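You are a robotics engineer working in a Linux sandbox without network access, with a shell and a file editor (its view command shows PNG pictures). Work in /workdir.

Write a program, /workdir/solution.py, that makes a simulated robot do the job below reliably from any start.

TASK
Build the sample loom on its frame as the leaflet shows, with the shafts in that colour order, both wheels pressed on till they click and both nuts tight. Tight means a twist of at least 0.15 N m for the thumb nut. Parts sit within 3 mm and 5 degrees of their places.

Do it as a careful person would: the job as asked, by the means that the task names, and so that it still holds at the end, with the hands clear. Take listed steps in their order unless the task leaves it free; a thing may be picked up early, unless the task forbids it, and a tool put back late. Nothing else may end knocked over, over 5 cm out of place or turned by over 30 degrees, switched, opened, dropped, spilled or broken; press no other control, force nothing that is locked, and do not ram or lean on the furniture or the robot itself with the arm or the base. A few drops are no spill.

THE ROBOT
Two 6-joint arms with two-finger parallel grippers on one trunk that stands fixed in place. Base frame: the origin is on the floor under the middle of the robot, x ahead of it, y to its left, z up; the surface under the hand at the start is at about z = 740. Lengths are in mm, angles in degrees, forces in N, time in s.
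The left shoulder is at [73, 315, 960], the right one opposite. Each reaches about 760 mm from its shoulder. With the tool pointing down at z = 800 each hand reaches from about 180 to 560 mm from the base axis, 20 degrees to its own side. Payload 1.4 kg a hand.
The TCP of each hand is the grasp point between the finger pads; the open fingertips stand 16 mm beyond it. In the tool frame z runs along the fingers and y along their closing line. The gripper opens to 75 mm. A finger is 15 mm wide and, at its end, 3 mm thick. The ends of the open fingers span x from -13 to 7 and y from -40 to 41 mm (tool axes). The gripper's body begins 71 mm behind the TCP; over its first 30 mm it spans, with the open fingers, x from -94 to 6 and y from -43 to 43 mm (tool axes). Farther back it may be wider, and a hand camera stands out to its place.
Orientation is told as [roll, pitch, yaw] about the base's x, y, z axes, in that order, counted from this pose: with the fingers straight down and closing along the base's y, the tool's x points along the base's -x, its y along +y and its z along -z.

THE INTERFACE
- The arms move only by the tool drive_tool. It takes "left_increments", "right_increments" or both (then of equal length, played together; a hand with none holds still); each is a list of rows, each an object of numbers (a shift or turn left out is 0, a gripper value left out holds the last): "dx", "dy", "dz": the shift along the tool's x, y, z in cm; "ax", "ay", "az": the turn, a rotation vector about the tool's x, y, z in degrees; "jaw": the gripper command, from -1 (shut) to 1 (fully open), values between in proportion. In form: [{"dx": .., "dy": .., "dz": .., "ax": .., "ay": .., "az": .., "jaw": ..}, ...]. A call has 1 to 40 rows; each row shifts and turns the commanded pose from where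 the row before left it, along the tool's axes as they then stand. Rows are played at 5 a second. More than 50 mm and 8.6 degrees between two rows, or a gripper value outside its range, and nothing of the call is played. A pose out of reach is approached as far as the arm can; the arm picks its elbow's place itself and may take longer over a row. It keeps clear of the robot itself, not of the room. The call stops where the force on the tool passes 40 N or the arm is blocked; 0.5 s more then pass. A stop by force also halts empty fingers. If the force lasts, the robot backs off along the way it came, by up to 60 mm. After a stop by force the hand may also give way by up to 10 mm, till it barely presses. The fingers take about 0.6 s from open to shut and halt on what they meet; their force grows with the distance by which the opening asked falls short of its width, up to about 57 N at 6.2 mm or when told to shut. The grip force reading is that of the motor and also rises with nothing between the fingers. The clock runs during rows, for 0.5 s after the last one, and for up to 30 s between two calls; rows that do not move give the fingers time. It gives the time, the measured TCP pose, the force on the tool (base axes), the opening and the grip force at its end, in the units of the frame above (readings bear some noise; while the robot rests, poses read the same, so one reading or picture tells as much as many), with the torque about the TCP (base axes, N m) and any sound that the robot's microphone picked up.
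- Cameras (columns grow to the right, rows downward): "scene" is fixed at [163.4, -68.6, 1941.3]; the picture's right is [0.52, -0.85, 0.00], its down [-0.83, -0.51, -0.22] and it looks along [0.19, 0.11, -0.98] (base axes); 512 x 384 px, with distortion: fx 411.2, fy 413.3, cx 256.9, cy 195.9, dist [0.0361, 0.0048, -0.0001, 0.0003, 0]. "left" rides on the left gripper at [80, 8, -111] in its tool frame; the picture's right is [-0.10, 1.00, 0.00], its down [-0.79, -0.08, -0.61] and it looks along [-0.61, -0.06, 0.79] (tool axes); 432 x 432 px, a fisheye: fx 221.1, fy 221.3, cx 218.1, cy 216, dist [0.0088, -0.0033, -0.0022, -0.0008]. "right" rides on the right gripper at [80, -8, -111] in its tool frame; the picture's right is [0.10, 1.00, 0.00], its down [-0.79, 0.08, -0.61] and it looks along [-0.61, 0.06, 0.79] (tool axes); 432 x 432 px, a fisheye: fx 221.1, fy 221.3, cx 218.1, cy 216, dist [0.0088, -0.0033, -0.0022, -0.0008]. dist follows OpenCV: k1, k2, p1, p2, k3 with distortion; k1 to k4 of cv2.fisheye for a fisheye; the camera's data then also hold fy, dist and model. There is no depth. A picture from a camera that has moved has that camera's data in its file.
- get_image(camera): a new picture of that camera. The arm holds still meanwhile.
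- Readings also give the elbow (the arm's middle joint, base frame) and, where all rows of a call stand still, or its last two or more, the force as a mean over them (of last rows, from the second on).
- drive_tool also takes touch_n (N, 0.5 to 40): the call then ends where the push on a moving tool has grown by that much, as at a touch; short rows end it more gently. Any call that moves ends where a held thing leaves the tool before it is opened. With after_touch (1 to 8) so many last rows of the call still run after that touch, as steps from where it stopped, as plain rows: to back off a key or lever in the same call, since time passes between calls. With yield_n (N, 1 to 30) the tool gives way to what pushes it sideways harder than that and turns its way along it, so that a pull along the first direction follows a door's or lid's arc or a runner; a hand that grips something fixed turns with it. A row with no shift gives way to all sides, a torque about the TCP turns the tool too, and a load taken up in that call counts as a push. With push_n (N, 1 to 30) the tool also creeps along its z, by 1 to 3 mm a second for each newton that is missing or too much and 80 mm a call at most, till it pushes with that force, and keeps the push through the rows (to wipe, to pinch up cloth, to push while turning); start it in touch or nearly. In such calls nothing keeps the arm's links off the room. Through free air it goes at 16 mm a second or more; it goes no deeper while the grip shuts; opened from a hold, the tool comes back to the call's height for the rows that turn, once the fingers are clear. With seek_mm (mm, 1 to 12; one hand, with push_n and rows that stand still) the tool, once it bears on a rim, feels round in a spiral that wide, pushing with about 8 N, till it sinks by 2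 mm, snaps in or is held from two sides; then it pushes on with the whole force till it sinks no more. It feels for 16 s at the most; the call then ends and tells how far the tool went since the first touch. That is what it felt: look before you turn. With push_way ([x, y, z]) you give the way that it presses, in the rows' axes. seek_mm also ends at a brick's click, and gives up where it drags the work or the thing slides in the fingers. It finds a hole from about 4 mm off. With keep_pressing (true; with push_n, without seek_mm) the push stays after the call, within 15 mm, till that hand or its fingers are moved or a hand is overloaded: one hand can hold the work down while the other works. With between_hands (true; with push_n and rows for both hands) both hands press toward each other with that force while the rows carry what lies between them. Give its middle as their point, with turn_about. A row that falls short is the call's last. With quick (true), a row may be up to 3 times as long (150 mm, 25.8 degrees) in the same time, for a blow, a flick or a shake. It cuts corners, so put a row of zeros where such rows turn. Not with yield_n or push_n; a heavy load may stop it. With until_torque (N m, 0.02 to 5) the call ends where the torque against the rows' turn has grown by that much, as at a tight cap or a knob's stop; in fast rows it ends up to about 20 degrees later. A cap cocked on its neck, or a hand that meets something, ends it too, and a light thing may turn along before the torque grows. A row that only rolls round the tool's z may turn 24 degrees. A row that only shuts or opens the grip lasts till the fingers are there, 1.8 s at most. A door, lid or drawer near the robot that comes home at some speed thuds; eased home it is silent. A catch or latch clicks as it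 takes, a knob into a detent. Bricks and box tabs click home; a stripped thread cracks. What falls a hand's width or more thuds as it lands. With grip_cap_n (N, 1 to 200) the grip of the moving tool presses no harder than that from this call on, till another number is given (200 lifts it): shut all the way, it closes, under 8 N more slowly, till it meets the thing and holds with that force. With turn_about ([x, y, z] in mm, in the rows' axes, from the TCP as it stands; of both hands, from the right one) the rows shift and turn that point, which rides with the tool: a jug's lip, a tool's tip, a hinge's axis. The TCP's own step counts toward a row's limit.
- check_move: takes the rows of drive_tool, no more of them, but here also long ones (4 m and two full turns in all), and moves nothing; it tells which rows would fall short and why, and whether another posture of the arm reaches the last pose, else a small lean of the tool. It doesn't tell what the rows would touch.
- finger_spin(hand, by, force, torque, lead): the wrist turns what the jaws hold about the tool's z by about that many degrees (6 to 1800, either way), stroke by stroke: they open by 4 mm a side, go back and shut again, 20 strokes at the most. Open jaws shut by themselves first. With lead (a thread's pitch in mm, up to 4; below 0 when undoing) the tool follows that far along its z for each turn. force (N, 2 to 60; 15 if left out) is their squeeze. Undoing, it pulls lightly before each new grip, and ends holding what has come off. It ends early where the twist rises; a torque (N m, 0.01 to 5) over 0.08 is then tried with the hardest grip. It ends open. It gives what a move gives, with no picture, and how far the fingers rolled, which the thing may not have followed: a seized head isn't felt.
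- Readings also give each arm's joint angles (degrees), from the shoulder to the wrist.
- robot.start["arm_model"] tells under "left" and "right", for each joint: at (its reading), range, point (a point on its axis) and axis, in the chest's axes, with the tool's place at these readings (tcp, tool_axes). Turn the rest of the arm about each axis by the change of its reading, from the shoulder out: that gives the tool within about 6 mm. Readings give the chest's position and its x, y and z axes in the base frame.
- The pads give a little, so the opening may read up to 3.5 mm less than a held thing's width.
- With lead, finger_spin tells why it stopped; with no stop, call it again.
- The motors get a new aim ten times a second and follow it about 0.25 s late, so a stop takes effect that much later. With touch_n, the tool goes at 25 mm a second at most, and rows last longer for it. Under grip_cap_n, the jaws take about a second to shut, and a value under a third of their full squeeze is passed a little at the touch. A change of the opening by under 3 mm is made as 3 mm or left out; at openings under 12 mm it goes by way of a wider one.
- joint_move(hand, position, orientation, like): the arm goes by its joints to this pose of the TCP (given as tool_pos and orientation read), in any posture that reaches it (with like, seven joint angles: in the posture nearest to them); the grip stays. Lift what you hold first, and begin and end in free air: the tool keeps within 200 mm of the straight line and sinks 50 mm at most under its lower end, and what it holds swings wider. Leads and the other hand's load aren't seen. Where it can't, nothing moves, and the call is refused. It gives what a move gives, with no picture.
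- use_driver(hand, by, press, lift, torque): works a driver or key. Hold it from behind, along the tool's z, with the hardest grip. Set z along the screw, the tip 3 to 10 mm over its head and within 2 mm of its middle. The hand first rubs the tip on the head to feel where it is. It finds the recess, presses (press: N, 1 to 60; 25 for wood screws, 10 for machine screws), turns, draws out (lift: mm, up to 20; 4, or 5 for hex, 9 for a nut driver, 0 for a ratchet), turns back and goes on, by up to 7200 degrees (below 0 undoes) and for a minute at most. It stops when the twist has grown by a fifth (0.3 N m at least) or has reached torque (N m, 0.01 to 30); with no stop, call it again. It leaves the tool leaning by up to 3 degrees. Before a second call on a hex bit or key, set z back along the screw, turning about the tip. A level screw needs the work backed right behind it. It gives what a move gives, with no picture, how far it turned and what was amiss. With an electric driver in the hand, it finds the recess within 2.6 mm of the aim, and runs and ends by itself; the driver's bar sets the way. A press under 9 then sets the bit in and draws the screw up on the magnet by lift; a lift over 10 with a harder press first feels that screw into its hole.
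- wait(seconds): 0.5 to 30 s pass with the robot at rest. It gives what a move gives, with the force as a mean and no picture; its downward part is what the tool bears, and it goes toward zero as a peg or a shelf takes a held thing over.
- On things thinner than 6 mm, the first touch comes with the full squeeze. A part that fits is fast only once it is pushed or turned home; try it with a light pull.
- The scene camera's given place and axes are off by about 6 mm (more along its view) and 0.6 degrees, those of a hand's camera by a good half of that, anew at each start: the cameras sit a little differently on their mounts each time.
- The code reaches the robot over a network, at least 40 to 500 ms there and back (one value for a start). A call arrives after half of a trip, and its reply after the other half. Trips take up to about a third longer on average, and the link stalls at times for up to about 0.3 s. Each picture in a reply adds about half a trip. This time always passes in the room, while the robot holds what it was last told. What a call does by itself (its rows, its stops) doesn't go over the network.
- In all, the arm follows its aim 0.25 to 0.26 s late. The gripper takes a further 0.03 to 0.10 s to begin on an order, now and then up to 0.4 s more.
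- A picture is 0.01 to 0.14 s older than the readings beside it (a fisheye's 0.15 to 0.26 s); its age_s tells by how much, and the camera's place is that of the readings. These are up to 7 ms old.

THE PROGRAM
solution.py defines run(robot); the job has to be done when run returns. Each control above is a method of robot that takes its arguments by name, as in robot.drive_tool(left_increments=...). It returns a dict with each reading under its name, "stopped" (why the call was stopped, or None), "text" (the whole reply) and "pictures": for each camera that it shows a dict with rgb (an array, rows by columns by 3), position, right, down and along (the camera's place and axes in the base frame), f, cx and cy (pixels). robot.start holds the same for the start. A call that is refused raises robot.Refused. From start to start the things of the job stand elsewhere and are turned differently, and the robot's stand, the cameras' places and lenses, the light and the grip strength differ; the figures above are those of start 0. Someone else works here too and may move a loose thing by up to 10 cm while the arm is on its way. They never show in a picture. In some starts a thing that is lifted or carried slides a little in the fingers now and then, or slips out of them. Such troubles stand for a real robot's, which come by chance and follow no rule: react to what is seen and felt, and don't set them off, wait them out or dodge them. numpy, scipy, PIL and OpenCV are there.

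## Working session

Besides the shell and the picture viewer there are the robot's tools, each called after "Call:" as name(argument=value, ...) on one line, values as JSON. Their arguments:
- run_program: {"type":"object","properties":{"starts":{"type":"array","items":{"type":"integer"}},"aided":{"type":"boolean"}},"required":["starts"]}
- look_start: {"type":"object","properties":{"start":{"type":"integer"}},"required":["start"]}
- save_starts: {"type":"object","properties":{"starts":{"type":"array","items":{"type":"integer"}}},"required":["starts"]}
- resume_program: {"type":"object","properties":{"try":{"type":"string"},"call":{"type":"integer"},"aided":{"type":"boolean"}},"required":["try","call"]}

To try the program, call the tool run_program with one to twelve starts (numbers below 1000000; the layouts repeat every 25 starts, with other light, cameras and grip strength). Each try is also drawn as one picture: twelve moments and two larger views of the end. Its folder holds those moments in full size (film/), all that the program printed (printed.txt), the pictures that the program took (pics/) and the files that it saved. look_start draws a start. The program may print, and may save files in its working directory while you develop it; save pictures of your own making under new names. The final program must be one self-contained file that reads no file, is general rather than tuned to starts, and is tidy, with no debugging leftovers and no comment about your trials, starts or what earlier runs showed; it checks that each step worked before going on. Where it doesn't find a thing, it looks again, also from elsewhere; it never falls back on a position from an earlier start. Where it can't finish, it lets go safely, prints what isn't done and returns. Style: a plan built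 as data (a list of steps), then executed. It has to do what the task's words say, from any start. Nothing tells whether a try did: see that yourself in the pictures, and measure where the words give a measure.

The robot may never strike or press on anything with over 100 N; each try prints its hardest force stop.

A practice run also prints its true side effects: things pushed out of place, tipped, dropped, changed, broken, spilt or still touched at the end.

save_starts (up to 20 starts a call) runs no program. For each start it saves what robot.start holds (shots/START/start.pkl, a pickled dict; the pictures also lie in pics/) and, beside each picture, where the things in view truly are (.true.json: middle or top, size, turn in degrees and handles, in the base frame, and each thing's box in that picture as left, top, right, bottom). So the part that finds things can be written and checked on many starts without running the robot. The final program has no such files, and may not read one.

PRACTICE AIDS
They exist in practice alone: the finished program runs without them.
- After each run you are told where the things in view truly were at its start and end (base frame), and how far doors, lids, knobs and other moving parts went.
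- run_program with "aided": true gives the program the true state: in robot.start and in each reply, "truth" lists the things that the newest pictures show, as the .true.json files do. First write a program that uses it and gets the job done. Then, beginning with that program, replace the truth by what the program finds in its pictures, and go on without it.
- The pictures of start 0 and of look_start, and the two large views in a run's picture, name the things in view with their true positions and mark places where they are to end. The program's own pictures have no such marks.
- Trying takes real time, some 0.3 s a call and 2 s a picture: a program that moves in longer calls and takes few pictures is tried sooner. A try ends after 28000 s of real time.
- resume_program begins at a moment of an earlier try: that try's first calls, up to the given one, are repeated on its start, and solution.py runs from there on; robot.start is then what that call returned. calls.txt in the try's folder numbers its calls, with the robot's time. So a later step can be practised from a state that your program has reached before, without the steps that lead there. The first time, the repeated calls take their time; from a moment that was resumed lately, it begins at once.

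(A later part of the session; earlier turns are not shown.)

```bash
cd /workdir; sed -n 361,701p src/build.py
```

```text
        self.note("   at", aside[:, :2] if step.way[2] else aside, heights, arm.trim / DEG)
        return np.linalg.norm(aside, axis=1).max(), heights

    def enter(self, step, arm, tool_at):
        """Rehearse the stroke just short of the way in, then carry it through; where it lands on the rim, aim anew."""
        mouth, arm.trim, aim_off = step.depth, np.zeros(6), np.zeros(3)
        near, through, inside = FITS.get(arm.load.kind, (1.8, 9, 6))
        for learn in (0.7, 0.5, 0.4):
            arm.stroke(tool_at(mouth + 29), tool_at(mouth + 7), learn)
            aside, heights = self.gauge(step, arm, STEADY)
            if aside < near and np.ptp(heights) < 3:
                break
        for hop in range(4):
            arm.stroke(*(shifted(tool_at(height), aim_off) for height in (mouth + 25, mouth - through)))
            self.note("entered", *self.misses(step))
            if self.height(step) > mouth - inside:
                landed = self.frame.place[:3, :3] @ self.misses(step)[0].mean(0)
                self.work_in(step, arm, tool_at, 2.0 + 0.5 * hop, 0.8 + 0.1 * hop)
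            if self.height(step) < mouth - inside:
                return True
            arm.relax()
            arm.glide(tool_at(mouth + 10), 4.0)
            aim_off += np.cross(self.way_home(step), self.rng.normal(size=3)) * 0.3 * hop - 0.7 * landed
        return False

    def contact(self, step, arm):
        """Where the held part meets its mates (tool axes), how far apart they are from there, and its way home (room axes)."""
        points = apply(arm.load.value @ self.nearest_turn(arm.load, self.seat(step)), [point for point, _ in step.mates])
        return points.mean(0), np.linalg.norm(points[0] - points.mean(0)), self.way_home(step)

    def work_in(self, step, arm, tool_at, force, size):
        """Press the part along its way with a force while rocking it about, so that it finds its way in."""
        point, span, way = self.contact(step, arm)
        tool, ahead = tool_at(self.misses(step)[1].mean()), self.frame.place[:3, 0]
        sizes = size * np.r_[0, np.linspace(0.3, 1, 20), 0.5, 0, 0]
        sides = [r * rot(way * 0.8 * k) @ ahead for k, r in enumerate(sizes)]
        spins = [r * np.sin(0.5 * k) * way * (span > 20) for k, r in enumerate(sizes)]
        about = pose(apply(tool, point))
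        joints = arm.reach([about @ pose(2 * side, rot(1.5 * spin / max(span, 60))) @ inv(about) @ tool for side, spin in zip(sides, spins)])
        arm.follow([arm.aim(q) + arm.strain(q, point, force * (way + 0.5 * side), 0.4 * force * span * spin)
                    for q, side, spin in zip(joints, sides, spins)])
        self.frame.loosen(PUSHED / 12)
        self.note("worked", force, *self.misses(step))

    def send_home(self, step, arm, tool_at):
        """Lower a part that is at its way in, working it on where it sticks; tells whether it got to its seat."""
        point, _, way = self.contact(step, arm)
        stride, stalls = np.clip(7 * arm.softness(point, way), 14, 50), 0
        for _ in range(24):
            before = self.height(step)
            entered = before < step.depth - 7
            if entered and not stalls:
                arm.glide(tool_at(before - stride if before > stride + 8 else -3 if before < stride else 8), 3.0)
                self.note("glided", *self.misses(step))
            else:
                self.work_in(step, arm, tool_at, 2.0 + stalls, 0.4 if entered else 0.8 + 0.2 * stalls)
            stalls = 0 if self.height(step) < before - 2.5 else stalls + 1
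            if self.height(step) < 2.0 or stalls == 3:
                self.gauge(step, arm)
                if self.height(step) < 2.0 or stalls == 3:
                    break
        return self.height(step) < 4.0

    def turning(self, arm, step, tools, push):
        """Commands that take an arm through tool poses round a stud while it bears down on the nut."""
        joints = arm.reach(tools)
        heading, point = np.tanh(np.gradient(joints, axis=0) / (0.1 * DEG)), apply(inv(tools[0]), self.seat(step)[:3, 3])
        return [arm.aim(q) + arm.lag() * h + arm.strain(q, point, -Z * push) for q, h in zip(joints, heading)]

    def sweep(self, arm, step, tools):
        """The leading part of these tool poses round a stud that an arm can reach with room to spare."""
        (joints, margin), bodies = arm.solve(tools), self.bodies(self.parts[step.part])
        return tools[:next((k for k, q in enumerate(joints) if margin[k] < 5 or clearance(arm_balls(arm.hand, q, NUT_ROOM), bodies, 4) < 3), None)]

    def press_down(self, step, arm, tool_at):
        """Press a nut down its stud as far as the thread; tells whether it is far enough on to stay."""
        self.work_in(step, arm, tool_at, 3.0, 0.5)
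        self.gauge(step, arm)
        return self.height(step) < step.depth - 3

    def start_thread(self, step, arm, tool_at):
        self.park(arm.other)
        seat, tool = self.seat(step), tool_at(self.height(step))
        tools = self.sweep(arm, step, np.array([seat @ yawed(0, 0, 0, -a) @ inv(seat) @ tool for a in range(0, 100, 5)]))
        if len(tools) > 2:
            arm.follow(self.turning(arm, step, tools, 3.0))

    def longest_sweep(self, step):
        """The arm that can turn a nut farthest in one stroke, and the tool poses of that stroke."""
        rings = self.seat(step, 1.0) @ np.array([yawed(0, 0, 0, -a) for a in range(0, 540, SWEEP_STEP)])
        options = []
        for arm, grasp in itertools.product(self.arms.values(), map(nut_grasp, range(-56, 57, 4))):
            tools = rings @ grasp.tool
            reached, above = (arm.solve(shifted(tools, Z * height))[1] > 6 for height in (0, 35))
            options += [(np.cumprod(reached[k:k + 22]).sum() - 4 * grasp.cost, 4 * grasp.cost, arm, tools[k:k + 22])
                        for k in range(360 // SWEEP_STEP) if above[k]]
        best = 0, None, None
        for bound, cost, arm, tools in sorted(options, key=lambda option: -option[0]):
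            if bound > best[0]:
                tools = self.sweep(arm, step, tools)
                best = max(best, (len(tools) - cost, arm, tools), key=lambda option: option[0])
        if best[1] is None:
            raise Trouble("found no way to turn it")
        return best[1:]

    def screw_down(self, step):
        """Turn a nut stroke by stroke with a light grip till it resists, then tighten it with a firm one; both slip before harm is done."""
        nut, (arm, tools) = self.parts[step.part], self.longest_sweep(step)
        tools, whole = inv(self.seat(step)) @ tools, np.arange(len(tools))
        short = whole[max(len(tools) // 2 - 3, 0):][:4]
        self.note("sweep", arm.hand, len(tools) * SWEEP_STEP, tools[0, :3, 2])

        def stroke(way, grip):
            """Swing back with open jaws, shut them and turn along a way; gives the twist (N m) at its end."""
            at = np.argmin([arm.miss(self.seat(step) @ tool) for tool in tools])
            back = np.linspace(at, way[0], abs(at - way[0]) + 2).round().astype(int)
            arm.follow(self.turning(arm, step, self.seat(step) @ tools[back], 0))
            if grip:
                arm.set_jaws(0, grip_cap_n=grip)
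            try:
                if grip and abs(arm.opening - 27) > 3.5:
                    raise Trouble("the jaws missed it")
                path = self.turning(arm, step, self.seat(step) @ tools[way], 1.5)
                arm.follow(path + path[-1:] * 4 * (way is short))
                lever = (arm.place[:3, 3] - nut.place[:3, 3]) / 1000
                twist = arm.reply[arm.hand + "_torque"][2] + np.cross(lever, arm.reply[arm.hand + "_wrist_force"])[2]
                self.note("   stroke", len(way), grip, twist, arm.opening, arm.reply[arm.hand + "_gripper_force"], (arm.command - arm.q) / DEG * 10)
                return twist
            except Slip:
                return np.nan
            finally:
                arm.play([arm.q, arm.q], NUT_ROOM, grip_cap_n=200)

        def still_there():
            fit = self.look([arm], nut, [spread((0.2, 0.2, 1.5), 0.1), spread(2, 1)])
            self.note("nut at", *self.misses(step))
            if fit.seen > 12 and fit.share < ABSENT and nut not in self.vouched:
                raise Trouble("it is not on its stud")

        self.park(arm.other)
        self.move(arm, self.seat(step, 35) @ tools[0], NUT_ROOM)
        still_there()
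        arm.glide(self.seat(step) @ tools[0])
        idle, firm, resisted = stroke(short, 0), 46, 0
        for count in range(int(12 * 360 / SWEEP_STEP / len(whole))):
            resisted = resisted + 1 if stroke(whole, 20) > idle + 0.1 else 0
            if resisted or count % 4 == 3:
                arm.refresh()
                still_there()
            if resisted > 5:
                break
            if self.height(step) < (2.4 + 0.4 * resisted if resisted else 1.3):
                twist = stroke(short, firm) - idle
                if twist > TIGHT:
                    nut.put(self.frame, step.seat, SEATED)
                    return self.withdraw(arm)
                firm = 200 if twist > TIGHT / 2 else firm
        raise Trouble("it did not get tight")

    def insert(self, step, arm):
        """Bring the held part into its seat, or a nut onto its thread."""
        tool_at = self.line_up(step, arm)
        for _ in range(2):
            if self.enter(step, arm, tool_at):
                if step.finish != "screw" and self.send_home(step, arm, tool_at):
                    return
                if step.finish == "screw" and self.press_down(step, arm, tool_at):
                    with contextlib.suppress(Trouble):
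                        self.start_thread(step, arm, tool_at)
                    return
                arm.relax()
                arm.glide(tool_at(step.depth + 12), 4.0)
        raise Trouble("it would not go in")

    def press_on(self, step):
        """Squeeze a wheel and the rail behind it between the jaws till it clicks."""
        wheel = self.parts[step.part]

        def clicked():
            return "snap" in self.sounds or "click" in self.sounds

        def off_rail(arm, q):
            x, _, z = apply(inv(self.frame.place) @ forward(arm.hand, q), (-1, 0, 11))
            return 0.0 if z < RAIL_TOP - 4 and abs(x - step.seat[0, 3]) > 10 else 2.5 if z < RAIL_TOP + 2 else np.inf

        if not clicked():
            holds = [hold for arm in self.arms.values() for hold in Access(
                arm, "wheel", wheel.place, self.varied(pinches()), lambda *way: picking_stops(*way)[:3], self.bodies(),
                functools.partial(off_rail, arm), 0.8).holds(1)]
            if not holds:
                raise Trouble("found no way to press it on")
            _, arm, grasp = hold = min(holds, key=lambda hold: hold.cost)
            self.note("chain", [hold])
            self.park(arm.other)
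            self.come_to(wheel, hold)
            self.close_on(wheel, hold, grip_cap_n=20)
            for force in (30, 40, 200):
                self.note("pinch", arm.opening, arm.reply[arm.hand + "_gripper_force"])
                if not clicked():
                    arm.set_jaws(0, grip_cap_n=force)
            arm.play([arm.command, arm.q, arm.q], grasp.width + JAW_ROOM, grip_cap_n=200)
            self.withdraw(arm)
        if not clicked():
            raise Trouble("it did not click")

    def check_seat(self, step, viewers, slack):
        """Look whether a part sits no more than slack short of its seat; a doubtful view is followed by others."""
        part, sightings, avoid = self.parts[step.part], [], None
        for _ in range(3):
            viewers = viewers or [self.see(part, avoid)]
            fit = self.look(viewers, part, [spread(0.5, 0.3), spread(3, 2)])
            aside, heights = self.misses(step)
            self.note("seated?", aside, heights, fit.seen, fit.share)
            if fit.seen > 12 and fit.share > 0.45 and heights.max() < slack and np.abs(aside).max() < 5:
                return self.vouched.add(part)
            sightings += [fit.share > 0.45] * int(fit.seen > 12)
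            avoid, viewers = viewers[0].camera.place[:3, 3], None
        if len(sightings) > 1:
            self.placed.discard(part)
            if not any(sightings):
                self.lose(part)
            raise Trouble("it does not sit in its place")

    def leave(self, step, arm, place=None):
        """Let go of a part that is in its seat."""
        part = arm.load
        with contextlib.suppress(Trouble):
            arm.relax()
        part.put(self.frame, inv(self.frame.place) @ (part.place if place is None else place), LYING_STILL)
        self.placed.add(part)
        self.vouched.discard(part)
        self.open_jaws(arm, part)
        self.withdraw(arm)

    def attempt(self, step, again):
        """One try at a step, from whatever state its part is in."""
        part, viewers = self.parts[step.part], None
        if part not in self.placed:
            if again and part in self.scene and not isinstance(part.parent, Arm):
                self.vouched.add(part)
                if not self.confirm(part):
                    self.lose(part)
            arm = self.fetch(step)
            self.insert(step, arm)
            self.leave(step, arm)
            viewers = [arm, arm.other]
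        if step.finish != "screw" or not viewers:
            self.check_seat(step, viewers, {"press": 9, "screw": step.depth - 1}.get(step.finish, 2.6))
        if step.finish == "screw":
            return self.screw_down(step)
        part.put(self.frame, step.seat @ inv(self.nearest_turn(part, self.frame.place @ step.seat)), SEATED)
        if step.finish == "press":
            self.press_on(step)

    def within(self, step, aside, height):
        """Whether a part is no farther than this beside its way in and short of its seat."""
        return np.abs(self.misses(step)[0]).max() < aside and -9 < self.height(step) < height

    def check_load(self, step, arm):
        """Shut the jaws again and find out what has become of the part that they held."""
        part = arm.load
        with contextlib.suppress(Trouble):
            arm.set_jaws(0, grip_cap_n=200)
        if self.grips(arm, arm.grasp):
            self.look_held(arm)
        elif self.within(step, 5, step.depth - 2):
            seat = self.seat(step, self.height(step) if step.finish else 0)
            self.leave(step, arm, seat @ inv(self.nearest_turn(part, seat)))
        elif arm.opening > 2.5 and self.find_in_hand(arm, PRESENT):
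            arm.grasp = arm.grasp._replace(width=arm.opening + 1, cost=INSECURE)
        else:
            self.lose(part)
            self.open_jaws(arm)

    def recover(self, step, regrasp):
        """After trouble: see what the hands still hold, draw empty hands back, and draw a held part back from its seat."""
        for arm in sorted(self.arms.values(), key=lambda arm: arm.load is not None):
            with contextlib.suppress(Trouble):
                if arm.load is not None:
                    self.check_load(step, arm)
                elif clearance(balls_of(arm, None, 0), self.bodies() + self.loads()) < 14:
                    self.open_jaws(arm)
            with contextlib.suppress(Trouble):
                if arm.load is None:
                    self.withdraw(arm)
                    continue
                arm.grasp = arm.grasp._replace(cost=INSECURE) if regrasp else arm.grasp
                if self.within(step, 25, step.depth + 8):
                    arm.relax()
                    arm.glide(shifted(arm.place, -self.way_home(step) * (step.depth + 12 - self.height(step))), 4.0)

    def persist(self, step, action):
        """Try an action till it comes off or seems hopeless; gives what went wrong in the end, or None."""
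        reasons = []
        while len(reasons) < ATTEMPTS and all(reasons.count(reason) < REPEATS for reason in reasons):
            self.scatter = min(0.7 * len(reasons), 2.0)
            try:
                return action(bool(reasons))
            except (Trouble, np.linalg.LinAlgError) as trouble:
                self.note("TROUBLE", str(trouble))
                reasons.append(str(trouble))
                self.recover(step, regrasp=reasons.count(reasons[-1]) > 1 and not isinstance(trouble, Slip))
        return reasons[-1]

    def carry_out(self, step):
        """Do a step of the plan; gives what went wrong, or None."""
        self.sounds.clear()
        reason = self.persist(step, functools.partial(self.attempt, step))
        for arm in self.arms.values():
            if arm.load is not None:
                self.persist(step, lambda again: arm.load and self.set_down(arm))
        if self.persist(step, lambda again: self.put_rack_back()):
            print("The rack is not back where it stood.")
            self.rack_stood = None
        return reason

    def review(self):
        """Look over the loom from several sides; gives the steps whose parts no longer sit in their places."""
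        steps, doubtful, amiss = [step for step in PLAN if self.parts[step.part] in self.placed], {}, []
        points = np.array([apply(self.parts[step.part].place, self.parts[step.part].shape.bounds.mean(0)) for step in steps])
        weights = np.ones(len(steps))
        for _ in range(3):
            with contextlib.suppress(Trouble):
                arm, shown = self.go_and_see(points, weights)
                weights *= 1 - 0.9 * shown
                picture, = self.snap(arm)
                for thing, fit in self.orient(arm, picture).each.items():
                    if fit.seen > 12:
                        doubtful[thing] = doubtful.get(thing, True) and fit.share < 0.45
        for step in steps:
            if doubtful.get(self.parts[step.part], False):
                with contextlib.suppress(Trouble):
                    self.check_seat(step, None, 3.5)
                amiss += [step] * (self.parts[step.part] not in self.placed)
        return amiss

    def stand_clear(self):
        for arm in [*self.arms.values()] * 2:
            with contextlib.suppress(Trouble):
                if arm.load is None:
                    self.park(arm)
```

```bash
cd /workdir; cat src/track.py src/arm.py src/grasps.py src/main.py
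```

```text
from belief import *

# ---------------------------------------------------------------- correcting the belief from a picture
EDGE_SIGMA, NO_MATCH, SAMPLES_PER_FACT = 0.45, 0.03, 5.0
PICTURE_NOISE = spread(0.12, 0.05)


def soft_match(offsets, suits, now, sigma):
    """The pull (px) of nearby colour steps on each edge sample, and how far it is to be trusted."""
    error = offsets - now[:, None]
    weight = suits * np.exp(-0.5 * (error / sigma[:, None]) ** 2)
    total = weight.sum(1)
    return (weight * error).sum(1) / (total + 1e-9), total / (total + NO_MATCH)


def match_score(offsets, suits, now, sigma):
    return np.log1p((suits * np.exp(-0.5 * ((offsets - now[:, None]) / sigma) ** 2)).sum(1) / (3 * NO_MATCH)).sum()


def settle(rows, base, offsets, suits, z, width):
    """Anneal the unit Gaussian z so that the edges, shifted by base + rows z, lie on colour steps."""
    for k in range(int(np.log(max(width.max(), 1) / EDGE_SIGMA) / 0.35) + 3):
        sigma = np.hypot(EDGE_SIGMA, width * 0.7 ** k)
        pull, trust = soft_match(offsets, suits, base + rows @ z, sigma)
        weight = trust / sigma ** 2 / SAMPLES_PER_FACT
        information = np.eye(len(z)) + rows.T @ (rows * weight[:, None])
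        z = z + np.linalg.solve(information, 1.3 * rows.T @ (weight * pull) - z)
    score = match_score(offsets, suits, base + rows @ z, 0.7) / SAMPLES_PER_FACT - z @ z / 2
    return score, z, information, trust


def promising(rows, base, offsets, suits, reach, rng, count=3):
    """Likely values of z, bred from random draws that are scored against the colour steps."""
    some = rng.permutation(len(rows))[:350]
    grid = np.arange(-reach - 4, reach + 4.1, 0.5)
    draws = rng.normal(size=(2500, rows.shape[1]))
    for sigma, scatter in ((2.5, 0.35), (1.8, 0.2), (1.3, 0.1), (1.0, 0)):
        bumps = suits[some, :, None] * np.exp(-0.5 * ((grid - offsets[some, :, None]) / sigma) ** 2)
        table = np.log1p(bumps.sum(1) / (3 * NO_MATCH))
        cells = np.clip((base[some] + draws @ rows[some].T - grid[0]) * 2 + 0.5, 0, len(grid) - 1).astype(int)
        score = table[np.arange(len(some)), cells].sum(1) * len(rows) / len(some) / SAMPLES_PER_FACT - (draws ** 2).sum(1) / 4
        best = draws[np.argsort(-score)[:40]]
        draws = np.vstack([best, np.repeat(best, 25, 0) + scatter * rng.normal(size=(1000, rows.shape[1]))])
    picked = [best[0]]
    for z in best:
        if len(picked) < count and min(np.abs(rows @ (z - other)).mean() for other in picked) > 1.0:
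            picked.append(z)
    return picked


def edge_biases(picture, edges):
    """Shifts (px) that many edges may share: the outlines of a material look swollen, or light bleeds into dark."""
    own = edges["who"] == edges["body"][:, None]
    outward = (own[:, 0] * 1.0 - own[:, 1]) * np.hypot(0.15, 0.22 * picture.focal[0] / edges["range"])
    material = np.where(own[:, 0], *edges["material"].T)
    return np.c_[outward[:, None] * (material[:, None] == np.unique(material)), 0.15 * np.tanh(3 * edges["step"][:, 0])]


def linearised(belief, picture, camera, scene, wanted):
    """The wanted things' edges, their shifts (px) for each error in the belief and for a unit Gaussian z, and the errors for z."""
    edges = visible_edges(picture, camera.place, [(t.shape, t.place) for t in scene], [scene.index(t) for t in wanted])
    gradient, links = np.zeros((len(edges["body"]), 6 * len(wanted))), []
    for i, thing in enumerate(wanted):
        local, link = thing.relative_to(camera)
        pick = edges["body"] == scene.index(thing)
        gradient[pick, 6 * i:6 * i + 6] = edge_rows(picture, local, edges, pick)
        links.append(link)
    links = np.vstack(links)
    root = np.linalg.cholesky(links @ belief.cov @ links.T + np.diag(np.tile(PICTURE_NOISE, len(wanted)) ** 2))
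    biases = edge_biases(picture, edges)
    gain = np.pad(np.linalg.solve(root, links @ belief.cov).T, ((0, 0), (0, biases.shape[1])))
    return edges, gradient @ links, np.c_[gradient @ root, biases], gain


def boldness(edges):
    """How surely each edge sample should show."""
    strength = (edges["step"] ** 2 * (1, 3, 3)).sum(1)
    return np.maximum(strength / (strength + 0.35 ** 2), 0.15)


Fit = collections.namedtuple("Fit", "seen share each")


def track(belief, picture, camera, scene, wanted, need=0.4):
    """Fit the wanted things to a picture; the belief is kept as it was if less than need of their edges are found."""
    saved, done, rng = belief.save(), np.zeros(len(belief.cov)), np.random.default_rng(0)
    for attempt in range(4):
        edges, shifts, rows, gain = linearised(belief, picture, camera, scene, wanted)
        if len(rows) < 8:
            belief.restore(saved)
            return Fit(0, 0.0, {})
        base = -shifts @ done
        if attempt == 0:
            width = np.linalg.norm(rows, axis=1)
            reach = int(np.clip(3 * np.percentile(width, 85), 4, 26))
            offsets, suits = edge_candidates(picture, edges, reach, 3 + reach // 6)
            starts = [(np.zeros(rows.shape[1]), np.minimum(width, 4))]
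            if reach > 4:
                starts += [(z, np.minimum(width, 1.5)) for z in promising(rows, base, offsets, suits, reach, rng)]
        else:
            offsets, suits = edge_candidates(picture, edges, 5, 3)
            z = np.linalg.solve(np.eye(rows.shape[1]) + 4 * rows.T @ rows, -4 * rows.T @ base)
            starts = [(z, np.full(len(rows), min(1.2, 0.4 * moved)))]
        _, z, information, trust = max((settle(rows, base, offsets, suits, *start) for start in starts), key=lambda fit: fit[0])
        belief.correct(gain @ z - done)
        done, moved = gain @ z, np.percentile(np.abs(base + rows @ z), 90)
        if moved < 1.5:
            break
    on_edge, readable = lies_on_edge(picture, edges, base + rows @ z)
    found = (np.clip(NO_MATCH * trust / (1 - trust) / 0.2, 0, 1) + on_edge) / 2
    seen, hits = (np.bincount(edges["body"], boldness(edges) * readable * weight, len(scene)) for weight in (1, found))
    fit = Fit(seen.sum(), hits.sum() / (seen.sum() + 1e-9), {thing: Fit(n, k / n, {}) for thing, n, k in zip(scene, seen, hits) if n > 0})
    if fit.share < need:
        belief.restore(saved)
    else:
        belief.learn(gain, information)
    picture.fits.append((edges, found, base + rows @ z))  #dev
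    return fit
from search import *

# ---------------------------------------------------------------- moving an arm
STIFFNESS = np.array([80, 80, 80, 10, 10, 10]) * 1000.0
FRICTION_LAG, LAG_PER_NM = np.array([[0.2, 0.1, 0.6, 0.5, 0.3, 0.3], [0, 0.06, 0, 0.28, 0.3, 0]]) * DEG
EXACT_ROWS = 100
WEIGHTS = {"roller": 1.3, "wheel": 0.35, "beam": 0.6, "post": 1.5, "top": 0.9, "nut": 0.4, "arm": 0.35, "reed": 0.5, "cap": 0.8,
           **dict.fromkeys(KNOBS, 0.5)}


class Trouble(Exception):
    """A move or a check did not come off; the step is to be tried again."""


class Slip(Trouble):
    """What a hand held has left its jaws."""


def steps_between(hand, a, b, mm, degrees):
    """Joint angles from a to b, so spaced that the tool goes at most that far from one to the next."""
    tools = [forward(hand, q) for q in np.linspace(a, b, 5)]
    twists = np.array([offset(s, t) for s, t in zip(tools, tools[1:])])
    count = 4 * max(np.linalg.norm(twists[:, :3], axis=1).max() / mm, np.linalg.norm(twists[:, 3:], axis=1).max() / DEG / degrees)
    return list(np.linspace(a, b, int(count) + 2)[1:])


class Arm(ArmModel):
    """Commands are kept as joint angles, since that is where friction and sag act."""

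    def __init__(self, belief, robot, hand, sounds):
        super().__init__(belief, hand)
        self.robot, self.other, self.load, self.grasp, self.lens = robot, None, None, None, None
        self.known_command, self.rows, self.trim, self.reply, self.sounds = None, 0, np.zeros(6), robot.start, sounds
        self.take_reading(robot.start)

    def call(self, control, **arguments):
        try:
            reply = getattr(self.robot, control)(**arguments)
        except self.robot.Refused as refusal:
            raise Trouble(f"the robot refused: {refusal}") from refusal
        self.sounds += re.findall(r"\w+", " ".join(re.findall("heard:(.*)", reply["text"])))
        for arm in (self, self.other) if control != "get_image" else ():
            arm.reply = reply
            arm.take_reading(reply)
        return reply

    def jump(self, q):
        """Go to joint angles by the robot's own joint move, which also makes the command known."""
        tool = forward(self.hand, q)
        turn = Rotation.from_matrix(tool[:3, :3] @ POINTING_DOWN).as_euler("xyz", degrees=True)
        self.call("joint_move", hand=self.hand, position=tool[:3, 3].tolist(), orientation=turn.tolist(),
                  like=np.insert(q / DEG, 2, 0).tolist())
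        self.known_command, self.rows = q, 0

    def refresh(self):
        """Small errors add up over many rows; a joint move on the spot clears them."""
        if self.rows > EXACT_ROWS:
            with contextlib.suppress(Trouble):
                self.jump(self.command)

    @property
    def command(self):
        """The joint angles last commanded; after a stop they are made known again by a joint move on the spot."""
        if self.known_command is None:
            self.jump(np.clip(self.q + self.sag(self.joints), JOINT_MIN + 0.3 * DEG, JOINT_MAX - 0.3 * DEG))
        return self.known_command

    def play(self, path, opening=None, **options):
        """Command these joint angles, one to a row."""
        for start in range(0, len(path), 40):
            tools = [forward(self.hand, q) for q in [self.command, *path[start:start + 40]]]
            jaw = {} if opening is None else {"jaw": min(opening / 37.5 - 1, 1.0)}
            rows = [dict(zip(("dx", "dy", "dz", "ax", "ay", "az"), (offset(a, b) / spread(10, 1)).tolist()), **jaw)
                    for a, b in zip(tools, tools[1:])]
            reply = self.call("drive_tool", **{self.hand + "_increments": rows}, **options)
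            self.known_command, self.rows = path[start:start + 40][-1], self.rows + len(rows)
            if reply["stopped"] or "out of reach" in reply["text"]:
                self.known_command = None
                if "left the tool" in (reply["stopped"] or ""):
                    raise Slip(f"it slipped out of the {self.hand} hand")
                raise Trouble(f"the {self.hand} arm was stopped: {reply['stopped'] or 'out of reach'}")

    def set_jaws(self, opening, **options):
        self.play([self.command] * 2, opening, **options)

    def strain(self, joints, point, force, torque=0.0):
        """How far the joints are to be commanded beyond where they stand to put a force and a torque (N mm) on a point (tool axes)."""
        turn = forward(self.hand, joints)[:3, :3]
        return jacobian(self.hand, joints).T @ np.r_[force, np.cross(turn @ point, force) + torque] / STIFFNESS

    def softness(self, point, way):
        """How far (mm) a point (tool axes) gives way to each newton along a direction."""
        return self.strain(self.joints, point, way) ** 2 @ STIFFNESS

    def sag(self, joints):
        if self.load is None:
            return np.zeros(6)
        return self.strain(joints, apply(self.load.value, self.load.shape.skin.mean(0)), Z * WEIGHTS[self.load.kind])

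    def aim(self, joints):
        """The command that would hold these true joint angles if there were no friction."""
        return self.reading_at(joints) + self.sag(joints)

    def lag(self):
        return FRICTION_LAG + LAG_PER_NM * np.abs(self.burden(self.q))

    def relax(self):
        self.follow([self.q + self.sag(self.joints)])

    def travel(self, legs, opening=None):
        """Pass along legs of joint angles, the faster the more room there is; go back from what holds the arm up."""
        self.trim = np.zeros(6)
        for corners, room in legs:
            corners = [self.joints, *corners]
            lead = self.lag() * np.tanh((corners[-1] - corners[0]) / DEG)
            aims = [self.aim(q) for q in corners]
            path = [q for a, b in zip(aims, aims[1:]) for q in steps_between(self.hand, a, b, 1.4 * room, room / 3.6)]
            self.follow([q + lead for q in aims[:1] + path], opening=opening)
            if (np.abs(self.joints - corners[-1]) > 5 * DEG).any():
                self.follow(path[::-1] + aims[:1])
                raise Trouble(f"something held up the {self.hand} arm")
        self.refresh()

    def line(self, start, end, mm):
        """Commands along the straight line from one tool pose to another."""
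        twist = offset(start, end)
        count = int(max(np.linalg.norm(twist[:3]) / mm, np.linalg.norm(twist[3:]) / DEG / (mm / 2.5))) + 1
        return np.array([self.aim(q) for q in self.reach([nudged(start, twist * part) for part in np.linspace(0, 1, count + 1)])])

    def reach(self, tools):
        joints, margin = self.solve(np.array(tools))
        if margin[-1] < 0.3 or margin.min() < -1.5:
            raise Trouble(f"a move is out of the {self.hand} arm's reach")
        return joints

    def follow(self, path, **options):
        self.play(steps_between(self.hand, self.command, path[0], 10, 4)[:-1] + list(path), **options)

    def glide(self, tool, mm=6.0, opening=None):
        """Go straight to a tool pose, leading each joint by its friction."""
        path = self.line(self.place, tool, mm)
        heading = np.tanh(np.diff(path, axis=0) * len(path) / (0.3 * DEG))
        self.follow(path[1:] + self.lag() * heading, opening=opening)

    def stroke(self, start, end, learn=0.0):
        """Run from one tool pose to another with every joint sliding, which lands far more exactly than creeping does.

        In free air, a share (learn) of the miss is kept to trim the next stroke."""
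        path, lag = self.line(start, end, 2.5), self.lag()
        heading = np.where(path[-1] > path[0], 1, -1)
        run_up = heading * np.maximum(2 * lag + 0.4 * DEG - np.abs(path[min(6, len(path) - 1)] - path[0]), 0)
        ramp = np.clip(1 - np.arange(-1, len(path)) / 6, 0, 1)[:, None]
        self.follow(np.vstack([path[:1], path]) + lag * heading + self.trim - run_up * ramp)
        self.trim = self.trim + learn * (path[-1] - self.aim(self.joints))

    def miss(self, tool):
        twist = offset(self.place, tool)
        return np.linalg.norm(twist[:3]) + 60 * np.linalg.norm(twist[3:])
from arm import *

# ---------------------------------------------------------------- ways to take hold of each kind of part
BACK_OFF, JAW_ROOM = 50.0, 16.0
# tool: its pose on the part; depth: how far the part reaches between the fingers; back: the way out (tool axes);
# room: how much wider than the part the jaws come in; run: from how far back they come.
Grasp = collections.namedtuple("Grasp", "tool width cost family depth back room run", defaults=[-Z, JAW_ROOM, BACK_OFF])


def sash_sites(height):
    return ([((0, y, height - 7), X, 8, abs(y) / 90) for y in (0, -45, 45, -75, 75, -100, 100)]
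            + [((0, y, 50), X, 8, 2.0) for y in both(102)])


# Where the pads may meet a part: point, closing direction, width there, and how poor a hold that is.
SITES = {
    "roller": [((0, y, 0), X, 30, abs(y) / 40) for y in (0, -60, 60)],
    "wheel": [((0, y, 0), X, 48, abs(y) / 6) for y in (0, -3, 3)] + [((0, 0, 14), Y, 18, 0.3)],
    "beam": [((0, y, 9), axis, width, abs(y) / 50) for y in (0, -45, 45, -90, 90) for axis, width in ((X, 22), (Z, 18))],
    "post": [((x, 0, z), Y, 24, abs(x) / 40 + (130 - z) / 80) for x in (0, -34, 34) for z in (130, 90, 55, 20)] + [((0, 0, -12), X, 50, 2.5)],
    "top": [((x, y, 6), Y, 39, 0.5 + abs(x) / 50) for x in (0, -25, 25) for y in both(108.5)]
    + [((x, y, 6), axis, width, 0.7 + abs(y) / 60) for x in both(44.5) for y in (0, -65, 65) for axis, width in ((X, 13), (Z, 12))]
    + [((x, y, 6), Z, 12, 1.5) for x in both(30) for y in both(112)],
    "arm": [((0, 0, z), axis, width, (82 - z) / 50) for z in (82, 50, 15) for axis, width in ((X, 26), (Y, 24))],
    "reed": sash_sites(93),
    "rack": [((x, y, 27), Y, 20, 0.0) for x in (105, 150) for y in both(90)],
    "cap": [((0, y, 9), X, 24, abs(y) / 50) for y in (0, -30, 30)]
    + [((0, y, 9), axis, width, abs(y) / 50) for y in (-60, 60, -95, 95) for axis, width in ((X, 24), (Z, 18))],
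    **{colour: sash_sites(100) + [((0, y, 176), X, 13, 0.4), ((0, y, 176), Y, 24, 0.4), ((0, y, 140), X, 8, 0.6)]
       for colour, y in KNOBS.items()}}
BITES = {3: 3.0, 6: 0.8, 11: 0.2, 17: 0.0}
ROUND_ABOUT = {"roller": Y, "wheel": Y, "nut": Z}
REVERSIBLE = "beam", "top", "cap", "reed"


def pinches():
    """Jaws across a wheel and the rail behind it. The inner finger is beside the roller; a slant brings the outer one to the hub."""
    found = []
    places = (22.3, 5, 0), (17.3, 27.8, 0.6), (-2, 32.2, 0.3)
    for (x, z, cost), s, (slant, poor) in itertools.product(places, both(1), ((16, 0), (21, 0.5), (10, 1.5))):
        tool = pose((0, 13, 0), np.diag([-s, s, -1.0])) @ pose((-x, 0, -z))
        outward = unit(apply(tool, (min(x, 5.5), 0, min(z, 16))) * (1, 0, 1))
        about = pose(16 * outward + 35 * Y)
        tool = about @ pose(turn=rot(np.cross(Y, outward) * slant * DEG)) @ inv(about) @ tool
        found.append(Grasp(tool, 44 + 0.45 * slant, cost + poor, (s, x, slant), 20))
    return found


def symmetries(kind):
    """The turns that leave a part the same, each with a cost."""
    if kind in ROUND_ABOUT:
        return [(pose(turn=rot(ROUND_ABOUT[kind] * a * DEG)), 0.0) for a in range(0, 360, 15)]
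    return [(np.eye(4), 0.0)] + [(yawed(0, 0, 0, 180), 0.3)] * (kind in REVERSIBLE)


def nut_grasp(lean, floor=6.5):
    """From above at a lean, with the fingertips floor above the nut's foot and its disc well within the pads."""
    tool, outline = pose(turn=rot(-Y * lean * DEG) @ POINTING_DOWN), np.linspace(FINGER_SECTIONS[0], FINGER_SECTIONS[1], 57)
    pad = np.array([(x, 0, z) for z, low, high, _ in outline for x in np.linspace(low, high, 60)])
    ahead, _, up = apply(tool, pad).T
    level = np.abs(up - up.min() + floor - 12) < 0.5
    bite = min(7.5, np.ptp(ahead[level]) / 2)
    axis = np.clip(ahead[level][np.abs(pad[level, 0] + 2).argmin()], ahead[level].min() + bite, ahead[level].max() - bite)
    cost = abs(lean) / 60 + 0.25 * (floor - 4) + (7.5 - bite) / 4
    return Grasp(shifted(tool, (-axis, 0, floor - up.min())), 28, cost, (lean // 12, floor), 15, tool[2, :3])


@functools.lru_cache(maxsize=None)
def grasps_on(kind, shape):
    """Tool poses in the part's axes at which only the pads touch it, best first. A family differs only in its bite."""
    if kind == "nut":
        return sorted(itertools.starmap(nut_grasp, itertools.product(range(-64, 65, 4), (4, 6.5))), key=lambda grasp: grasp.cost)
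    found, body = [], [(shape, np.eye(4))]
    ways = itertools.product(SITES[kind], (1,) if kind in ROUND_ABOUT else both(1), np.arange(0, 360, 10) * DEG)
    for family, ((point, closing, width, cost), sign, angle) in enumerate(ways):
        along = X if closing @ Z else -Z
        for bite, poor in BITES.items():
            tool = pose(point, np.c_[np.cross(sign * closing, along), sign * closing, along] @ rot(Y * angle)) @ pose((2.5, 0, bite - 16))
            if clearance(moved_balls(tool, hand_balls(width + 10)), body, 5) > 4.4 and clearance(moved_balls(tool, HAND_BALLS), body, 9) > 8:
                depth = next(d for d in range(5, 300, 5) if clearance(moved_balls(tool @ pose(-Z * d), hand_balls(0)), body, 1) > 0)
                found.append(Grasp(tool, width, cost + poor + max(depth - 30, 0) / 25, family, depth))
    return sorted((grasp for grasp in found if grasp.depth <= 65), key=lambda grasp: grasp.cost)
from build import *


def run(robot):
    builder, undone = Builder(robot), {step.part: "not begun" for step in PLAN}
    try:
        builder.survey()
        for step in PLAN:
            undone[step.part] = builder.carry_out(step)
            if undone[step.part]:
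                break
        else:
            for step in builder.review():
                built_in = step.finish or any(mate == step.part for other in PLAN for _, mate in other.mates)
                undone[step.part] = "it may not sit in its place" if built_in else builder.carry_out(step)
    except Trouble as trouble:
        print("Stopped:", trouble)
    builder.stand_clear()
    for part, reason in undone.items():
        if reason:
            print(f"Not done: {part} ({reason})")
    if not any(undone.values()):
        print("The loom is built.")
```

```bash
cd /workdir; cat src/plan.py src/kit.py
```

```text
from grasps import *

# ---------------------------------------------------------------- choosing holds, meeting places and routes
LIFT, RELEASE_ROOM, PASS_COST = 45.0, 6.5, 5.0
Hold = collections.namedtuple("Hold", "cost arm grasp")


def backed(tool, distance=BACK_OFF, back=-Z):
    """Tool poses drawn back along a way in their own axes."""
    out = tool.copy()
    out[..., :3, 3] += distance * (tool[..., :3, :3] * back[..., None, :]).sum(-1)
    return out


def balls_of(arm, q=None, opening=None):
    """Balls that cover an arm and what it holds, at joint angles q."""
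    q = arm.joints if q is None else q
    balls = arm_balls(arm.hand, q, arm.opening if opening is None else opening)
    if arm.load is None:
        return balls
    return np.vstack([balls, as_balls(apply(forward(arm.hand, q) @ arm.load.value, arm.load.shape.skin), 1.0)])


def picking_stops(tool, back, room=JAW_ROOM, run=BACK_OFF):
    """The poses that a hand goes through to take a part, each with the room left between part and jaws."""
    return [(backed(tool, distance, back), room) for distance in (0, run, run / 2)] + [(shifted(tool, Z * LIFT), 0)]


def placing_stops(hover, turns, tool, back):
    """The same for fitting a part from where it hovers, and turning it there."""
    return [(turn @ tool, RELEASE_ROOM) for turn in [np.eye(4), *turns]] + [
        (shifted(tool, hover), 0), (shifted(tool, hover / 2), 0), (backed(tool, 35, back), RELEASE_ROOM)]


class Access:
    """How well an arm can use each grasp on a part at some place. Reach is worked out at once, room when asked for.

    effort adds a cost for the joint angles at the first stop; spare scales the margins that are asked for."""

    def __init__(self, arm, kind, place, grasps, stops, bodies, effort=None, spare=1.0):
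        self.arm, self.grasps, self.bodies, self.effort, self.least, self.known = arm, grasps, bodies, effort, 1.8 * spare ** 2, {}
        self.turns, extra = map(np.array, zip(*symmetries(kind)))
        tools, self.rooms = zip(*stops(place @ self.turns @ np.array([grasp.tool for grasp in grasps])[:, None],
                                       np.array([grasp.back for grasp in grasps])[:, None]))
        self.joints, margin = arm.solve(np.stack(tools, 2))
        self.strain = np.where(margin.min(2) > 3 * spare, 12 / np.maximum(margin.min(2), 1) + extra, np.inf)
        self.bound = self.strain.min(1)

    def best(self, number):
        """The least cost of a grasp over the part's symmetries (infinite if there is no room), and that symmetry."""
        if number not in self.known:
            best = np.inf, None
            for k in np.argsort(self.strain[number]):
                if self.strain[number, k] >= best[0] - 0.2:
                    break
                cost, gap = self.strain[number, k] + (self.effort(self.joints[number, k, 0]) if self.effort else 0), 10.0
                for q, room in zip(self.joints[number, k], self.rooms):
                    if gap > self.least and cost + 9 / gap - 0.9 < best[0]:
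                        gap = clearance(arm_balls(self.arm.hand, q, min(self.grasps[number].width + room, 75)), self.bodies, gap)
                if gap > self.least and cost + 9 / gap - 0.9 < best[0]:
                    best = cost + 9 / gap - 0.9, self.turns[k]
            self.known[number] = best
        return self.known[number]

    def hold(self, number, weight):
        """The hold by a grasp, with the part's symmetry worked in."""
        (cost, turn), grasp = self.best(number), self.grasps[number]
        return Hold(cost + weight * grasp.cost, self.arm, grasp._replace(tool=turn @ grasp.tool))

    def holds(self, weight):
        """The best hold of each family."""
        found = {}
        for number, grasp in enumerate(self.grasps):
            if grasp.family not in found and np.isfinite(self.bound[number]) and np.isfinite(self.best(number)[0]):
                found[grasp.family] = self.hold(number, weight)
        return list(found.values())


def direct_holds(pickings, placings):
    """The best hold with which one of the arms can both take a part and fit it, in a list; an empty list if there is none."""
    found = []
    for picking, placing in zip(pickings, placings):
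        bounds = picking.bound + placing.bound + 3 * np.array([grasp.cost for grasp in picking.grasps])
        for number in np.argsort(bounds):
            if bounds[number] >= (found[0].cost if found else np.inf):
                break
            if np.isfinite(placing.best(number)[0]) and np.isfinite(picking.best(number)[0]):
                hold = picking.hold(number, 3)
                found = [min(found + [hold._replace(cost=hold.cost + placing.best(number)[0])], key=lambda h: h.cost)]
    return found


def hands_fit(a, b):
    """Whether two hands can hold one part by these grasps, and come and go."""
    for step, distances in ((40, [0]), (13, (0, 30))):
        swept = [np.vstack([moved_balls(backed(g.tool, d), hand_balls(min(g.width + JAW_ROOM, 75), step)) for d in distances]) for g in (a, b)]
        if gap_between(*swept, 12) < 11:
            return False
    return True


MEETING_TURNS = Rotation.random(1500, random_state=0).as_matrix()
MEETING_SPOTS = np.random.default_rng(0).uniform((260, -90, 960), (470, 90, 1160), (1500, 3))


def meeting_place(giver, taker, shape, bodies):
    """A pose in free air for a part at which both holds are within easy reach, or None."""
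    places = np.tile(np.eye(4), (len(MEETING_TURNS), 1, 1))
    places[:, :3, :3] = MEETING_TURNS
    places[:, :3, 3] = MEETING_SPOTS - MEETING_TURNS @ (giver.grasp.tool[:3, 3] + taker.grasp.tool[:3, 3]) / 2
    joints, margins = zip(*(hold.arm.solve(backed(places @ hold.grasp.tool, d)) for hold in (giver, taker) for d in (0, BACK_OFF)))
    margin = np.min(margins, 0)
    for k in np.argsort(-margin)[:min(12, (margin > 8).sum())]:
        a, a_back, b, b_back = (arm_balls(hold.arm.hand, q[k], hold.grasp.width) for hold, q in zip((giver, giver, taker, taker), joints))
        if clearance(np.vstack([a, a_back, b, b_back, as_balls(apply(places[k], shape.skin))]), bodies) > 25 and (
                min(gap_between(a, b), gap_between(a_back, b), gap_between(a, b_back)) > 11):
            return places[k]
    return None


def relay(part, firsts, lasts, bodies):
    """The cheapest chain of holds found from one of firsts to one of lasts, passed from hand to hand up to three times."""
    turns = [turn for turn, _ in symmetries(part.kind)[::2 if part.kind in ROUND_ABOUT else 1]]

    def turned(holds):
        return [hold._replace(grasp=hold.grasp._replace(tool=turn @ hold.grasp.tool)) for hold in holds for turn in turns]

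    def passes(chains, holds, scatter):
        """Longer chains, cheap ones first."""
        costs = np.add.outer([sum(h.cost for h in chain) for chain in chains], [h.cost for h in holds])
        costs += scatter * np.random.default_rng(0).uniform(size=costs.shape)
        costs[np.equal.outer([chain[-1].arm.hand for chain in chains], [h.arm.hand for h in holds])] = np.inf
        tried = 0
        for i, j in zip(*np.unravel_index(np.argsort(costs, None)[:min(5000, np.isfinite(costs).sum())], costs.shape)):
            if tried < 150 and hands_fit(chains[i][-1].grasp, holds[j].grasp):
                tried += 1
                if meeting_place(chains[i][-1], holds[j], part.shape, bodies) is not None:
                    yield chains[i] + [holds[j]]

    chains, lasts = [[hold] for hold in firsts], turned(lasts)
    for _ in range(3 if firsts and lasts else 0):
        found = [chain for scatter in (0.3, 6) for chain in itertools.islice(passes(chains, lasts, scatter), 1)]
        if found:
            return min(found, key=lambda chain: sum(h.cost for h in chain))
        between = [Hold(grasp.cost, arm, grasp) for grasp in grasps_on(part.kind, part.shape) for arm in (firsts[0].arm, firsts[0].arm.other)]
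        chains = list(itertools.islice(passes(chains, turned(between), 4), 40))
        if not chains:
            break
    return []


class Router:
    """Finds a free way for an arm, as legs: each a list of joint angles and the room (mm) kept along it."""
    ROOMY = 27.0

    def __init__(self, arm, bodies, opening, rng):
        self.arm, self.bodies, self.opening, self.rng, self.other = arm, bodies, opening, rng, balls_of(arm.other)
        self.ends, self.wish = [], self.ROOMY

    def gaps(self, q):
        """The room to each body, to the other arm, and above whatever may lie about on the table."""
        balls = balls_of(self.arm, q, self.opening)
        return np.array([*(clearance(balls, [body]) for body in self.bodies), gap_between(balls, self.other),
                         (balls[:, 2] - balls[:, 3]).min() - TABLE_Z - 30]).clip(None, 30)

    def free(self, q):
        """Whether there is the room wished for; less will do near an end that has less."""
        position = forward(self.arm.hand, q)[:3, 3]
        needed = [gaps - 1.5 + self.wish / 120 * max(np.linalg.norm(position - end) - 25, 0) for end, gaps in self.ends]
        return (self.gaps(q) >= np.min(needed, 0).clip(None, self.wish)).all()

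    def advance(self, a, b):
        """The free part of the line from a to b, as steps."""
        return list(itertools.takewhile(self.free, steps_between(self.arm.hand, a, b, 14, 3.5)))

    def joined(self, a, b):
        steps = steps_between(self.arm.hand, a, b, 14, 3.5)
        return all(self.free(steps[i]) for i in self.rng.permutation(len(steps)))

    def escape(self, q):
        """Joint angles along a straight line from a tight spot to a roomier one."""
        tool, least = forward(self.arm.hand, q), (self.gaps(q) - 1.5).clip(None, 12)
        best = -10 * min(self.gaps(q).min(), self.ROOMY), [q]
        for way in unit(np.array([Z, Z - tool[:3, 2], -tool[:3, 2], Z - 0.5 * X, Z - X])):
            path = [q]
            for distance in range(12, 220, 12):
                step, margin = self.arm.solve(shifted(tool, way * distance))
                gaps = self.gaps(step)
                if margin < 2.5 or (gaps < least).any() or distance - 10 * self.ROOMY > best[0]:
                    break
                path = path + [step]
                best = min(best, (distance - 10 * min(gaps.min(), self.ROOMY), path), key=lambda option: option[0])
        return best[1]

    def sample(self, a, b):
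        """Joint angles somewhere near the line from a to b, mostly higher up."""
        while True:
            size = self.rng.uniform(0.15, 1)
            tool = forward(self.arm.hand, a + self.rng.choice([0, 1, self.rng.uniform()]) * (b - a) + self.rng.normal(size=6) * size * 0.4)
            q, margin = self.arm.solve(shifted(tool, self.rng.normal((0, 0, 130), 70) * size))
            if margin > 5:
                return q

    def connect(self, a, b, tries):
        """Corners from a to b, by trees grown from both; None if they do not meet."""
        trees = [[a]], [[b]]

        def nearest(tree, q):
            return min(tree, key=lambda way: (way[-1] - q) ** 2 @ (4, 4, 3, 1.5, 1, 1))

        for k in range(tries):
            target = self.sample(a, b) if k else b
            way = nearest(trees[k % 2], target)
            steps = self.advance(way[-1], target)
            if steps:
                trees[k % 2].append(way + [steps[-1] if k == 0 else steps[len(steps) * 3 // 4]])
                way = trees[k % 2][-1]
                other = nearest(trees[1 - k % 2], way[-1])
                if self.joined(way[-1], other[-1]):
                    return self.shortened(other + way[::-1] if k % 2 else way + other[::-1])
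        return None

    def shortened(self, corners):
        for k in range(len(corners) - 2, 0, -1):
            if self.joined(corners[k - 1], corners[k + 1]):
                del corners[k]
        for k in [*range(1, len(corners) - 1)] * 2:
            nearer = (corners[k - 1] + 2 * corners[k] + corners[k + 1]) / 4
            if self.joined(corners[k - 1], nearer) and self.joined(nearer, corners[k + 1]):
                corners[k] = nearer
        return corners

    def legs(self, goal):
        start = self.arm.joints
        self.ends = [(forward(self.arm.hand, q)[:3, 3], self.gaps(q)) for q in (start, goal)]
        if self.joined(start, goal):
            return [([goal], self.wish)]
        out, back = self.escape(start), self.escape(goal)
        self.ends = [(forward(self.arm.hand, q)[:3, 3], self.gaps(q)) for q in (out[-1], back[-1])]
        for self.wish, tries in ((self.ROOMY, 150), (19, 200), (13, 400)):
            corners = self.connect(out[-1], back[-1], tries)
            if corners:
                legs = [(out[1:], 9), *(([q], self.wish) for q in corners[1:]), (back[-2::-1], 9)]
                return [leg for leg in legs if leg[0]]
        raise Trouble(f"found no free way for the {self.arm.hand} arm")
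from shapes import *

# ---------------------------------------------------------------- the kit (x to the back of the loom, y to its left)
RAIL_TOP, CORNER_TOP, AXLE_HEIGHT, SIDE_Y = 75.2, 100.3, 58.0, 113.0
ROLLER_X, BEAM_X = {"front": -112.0, "back": 108.0}, {"front": -149.0, "back": 149.0}
POST_X, ARM_X = 18.0, -70.0
POST_HEIGHT, ARM_HEIGHT, TENON = 145.0, 95.0, 24.0
GROOVES = {"red": -27.0, "yellow": -9.0, "green": 9.0, "blue": 27.0}
LEAFLET_LEAN = pose(turn=rot(Y * 28.3 * DEG))
KNOBS = {"red": 66.0, "yellow": 22.0, "green": -22.0, "blue": -66.0}


def gaps_left(span, cuts):
    """The pieces of a span that remain between the cuts."""
    return np.reshape(sorted([*span, *np.ravel(cuts)]), (-1, 2))


def frame_solids():
    mortises = [ARM_X + np.array(both(7.5)), POST_X + np.array(both(25.5))]
    slots = [x + np.array(both(6.5)) for x in ROLLER_X.values()]
    solids = [box("wood", x, both(101), (4, 25)) for x in ((-89.8, -30.2), (40.5, 100))]
    for s in both(1):
        y, z = (s * 101, s * 125), (52, RAIL_TOP)
        solids += [box("wood", both(160), y, (4, 52))] + [box("wood", x, y, z) for x in gaps_left(both(160), mortises + slots)]
        for x in mortises:
            solids += [box("wood", x, s * wall, z) for wall in gaps_left((101, 125), (108.5, 117.5))]
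            solids += [box("hole", x, (s * 108.5, s * 117.5), (52, RAIL_TOP - 0.1))]
        for e in both(1):
            solids += [box("wood", (e * 138, e * 160), y, (RAIL_TOP, CORNER_TOP)),
                       rod("peg", 2, (e * BEAM_X["back"], s * SIDE_Y), 3.8, (CORNER_TOP, CORNER_TOP + 14))]
    return solids


def tray_floor(x, y):
    return ([box("tray", x, y, (0, 8))] + [box("tray", rim, y, (8, 12)) for rim in ((x[0], x[0] + 6), (x[1] - 6, x[1]))]
            + [box("tray", x, rim, (8, 12)) for rim in ((y[0], y[0] + 6), (y[1] - 6, y[1]))])


def tray_solids():
    cradles = gaps_left((-135.5, -35.5), (-122, -108, -62, -48))
    return (tray_floor((-146.3, 238.3), both(150)) + [box("tray", x, (s * 105, s * 121), (8, 30)) for x in cradles for s in both(1)]
            + [box("tray", (131, 226), (s * 87, s * 99), (8, 18)) for s in both(1)])


def rack_solids():
    combs = [box("tray", (-17, 185), (s * 80, s * 100), (8, 38)) for s in both(1)]
    return tray_floor((-27, 303), (-167.3, 123.4)) + combs + [box("tray", (213, 279), (-95, 106), (8, 35.3))]


def grooved(material, half, height, grooves, tenon):
    ribs = gaps_left(both(half), [x + np.array(both(4.5)) for x in grooves])
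    return ([box(material, both(half), (-4, 12), (0, height)), box(material, both(tenon), both(4), (-TENON, 0))]
            + [box(material, x, (-12, -4), (0, height)) for x in ribs])


def sash(material, height):
    return ([box(material, both(4), both(108), z) for z in ((0, 13), (height - 13, height))]
            + [box(material, both(4), (s * 96, s * 108), (13, height - 13)) for s in both(1)]
            + [box("wires", both(0.3), both(96), (13, height - 13))])


def holes(y, radius, height):
    return [rod("hole", 2, (0, at), radius, (-0.1, height + 0.1)) for at in both(y)]


def kit_shapes():
    solids = {
        "frame": frame_solids(), "tray": tray_solids(), "rack": rack_solids(), "leaflet": [box("cloth", (0, 1), both(210.5), (0, 302.5))],
        "roller": [rod("cloth", 1, (0, 0), 15.3, both(87)), rod("wood", 1, (0, 0), 13.7, both(100.3)),
                   rod("steel", 1, (0, 0), 5.7, (-126.5, 127)), rod("steel", 1, (0, 0), 4.6, (-140, -126.5))],
        "wheel": [rod("black", 1, (0, 0), 23.6, both(9)), rod("hole", 1, (0, 0), 4.8, both(9.1))],
        "beam": [box("wood", both(11), both(125), (0, 18))] + holes(SIDE_Y, 4.4, 18),
        "post": grooved("wood", 44, POST_HEIGHT, GROOVES.values(), 25) + [rod("steel", 2, (0, 0), 2.9, (POST_HEIGHT, 168.7))],
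        "top": [box("wood", (s * 38, s * 51), both(128), (0, 12)) for s in both(1)]
        + [box("wood", both(38), (s * 89, s * 128), (0, 12)) for s in both(1)] + holes(SIDE_Y, 3.8, 12),
        "nut": [rod("brass", 2, (0, 0), 13.85, (7, 16)), rod("brass", 2, (0, 0), 6.8, (0, 7)), rod("hole", 2, (0, 0), 3.3, (-0.1, 16.1))],
        "arm": grooved("dark", 13, ARM_HEIGHT, [0], 7) + [rod("peg", 2, (0, 4), 3.3, (ARM_HEIGHT, 107.5))],
        "reed": sash("black", 93),
        "cap": [box("dark", both(12), both(128), (0, 18)), box("dark", both(6.8), both(38), (18, 34))] + holes(117, 4.1, 18)}
    for colour, y in KNOBS.items():
        solids[colour] = sash(colour, 100) + [box(colour, both(4), (y - 8, y + 8), (100, 164)),
                                              box(colour, both(6.3), (y - 12, y + 12), (164, 188))]
    return {kind: Shape(parts, 2.5 if kind == "nut" else 5.0) for kind, parts in solids.items()}


# How the kit is packed: each part's kind, its holder and its pose there.
PACKING = {
    "front roller": ("roller", "tray", yawed(-115, 0, 27)), "back roller": ("roller", "tray", yawed(-55, 0, 27)),
    "front beam": ("beam", "tray", yawed(0, 0, 8)), "back beam": ("beam", "tray", yawed(52, 0, 8)),
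    "beater cap": ("cap", "tray", yawed(105, 0, 8)), "castle top": ("top", "tray", yawed(178, 0, 18)),
    "reed": ("reed", "rack", yawed(0, 0, 12)),
    **{colour + " shaft": (colour, "rack", yawed(42 * (i + 1), 0, 12)) for i, colour in enumerate(GROOVES)},
    "left post": ("post", "rack", yawed(246, 88, 36)), "right post": ("post", "rack", yawed(246, -77, 36, 180)),
    "left beater arm": ("arm", "rack", yawed(246, 33, 36)), "right beater arm": ("arm", "rack", yawed(246, -22, 36, 180)),
    "front wheel": ("wheel", "rack", yawed(21, -140, 32)), "back wheel": ("wheel", "rack", yawed(101, -140, 32)),
    "right nut": ("nut", "rack", yawed(183, -140, 8)), "left nut": ("nut", "rack", yawed(263, -140, 8))}
```

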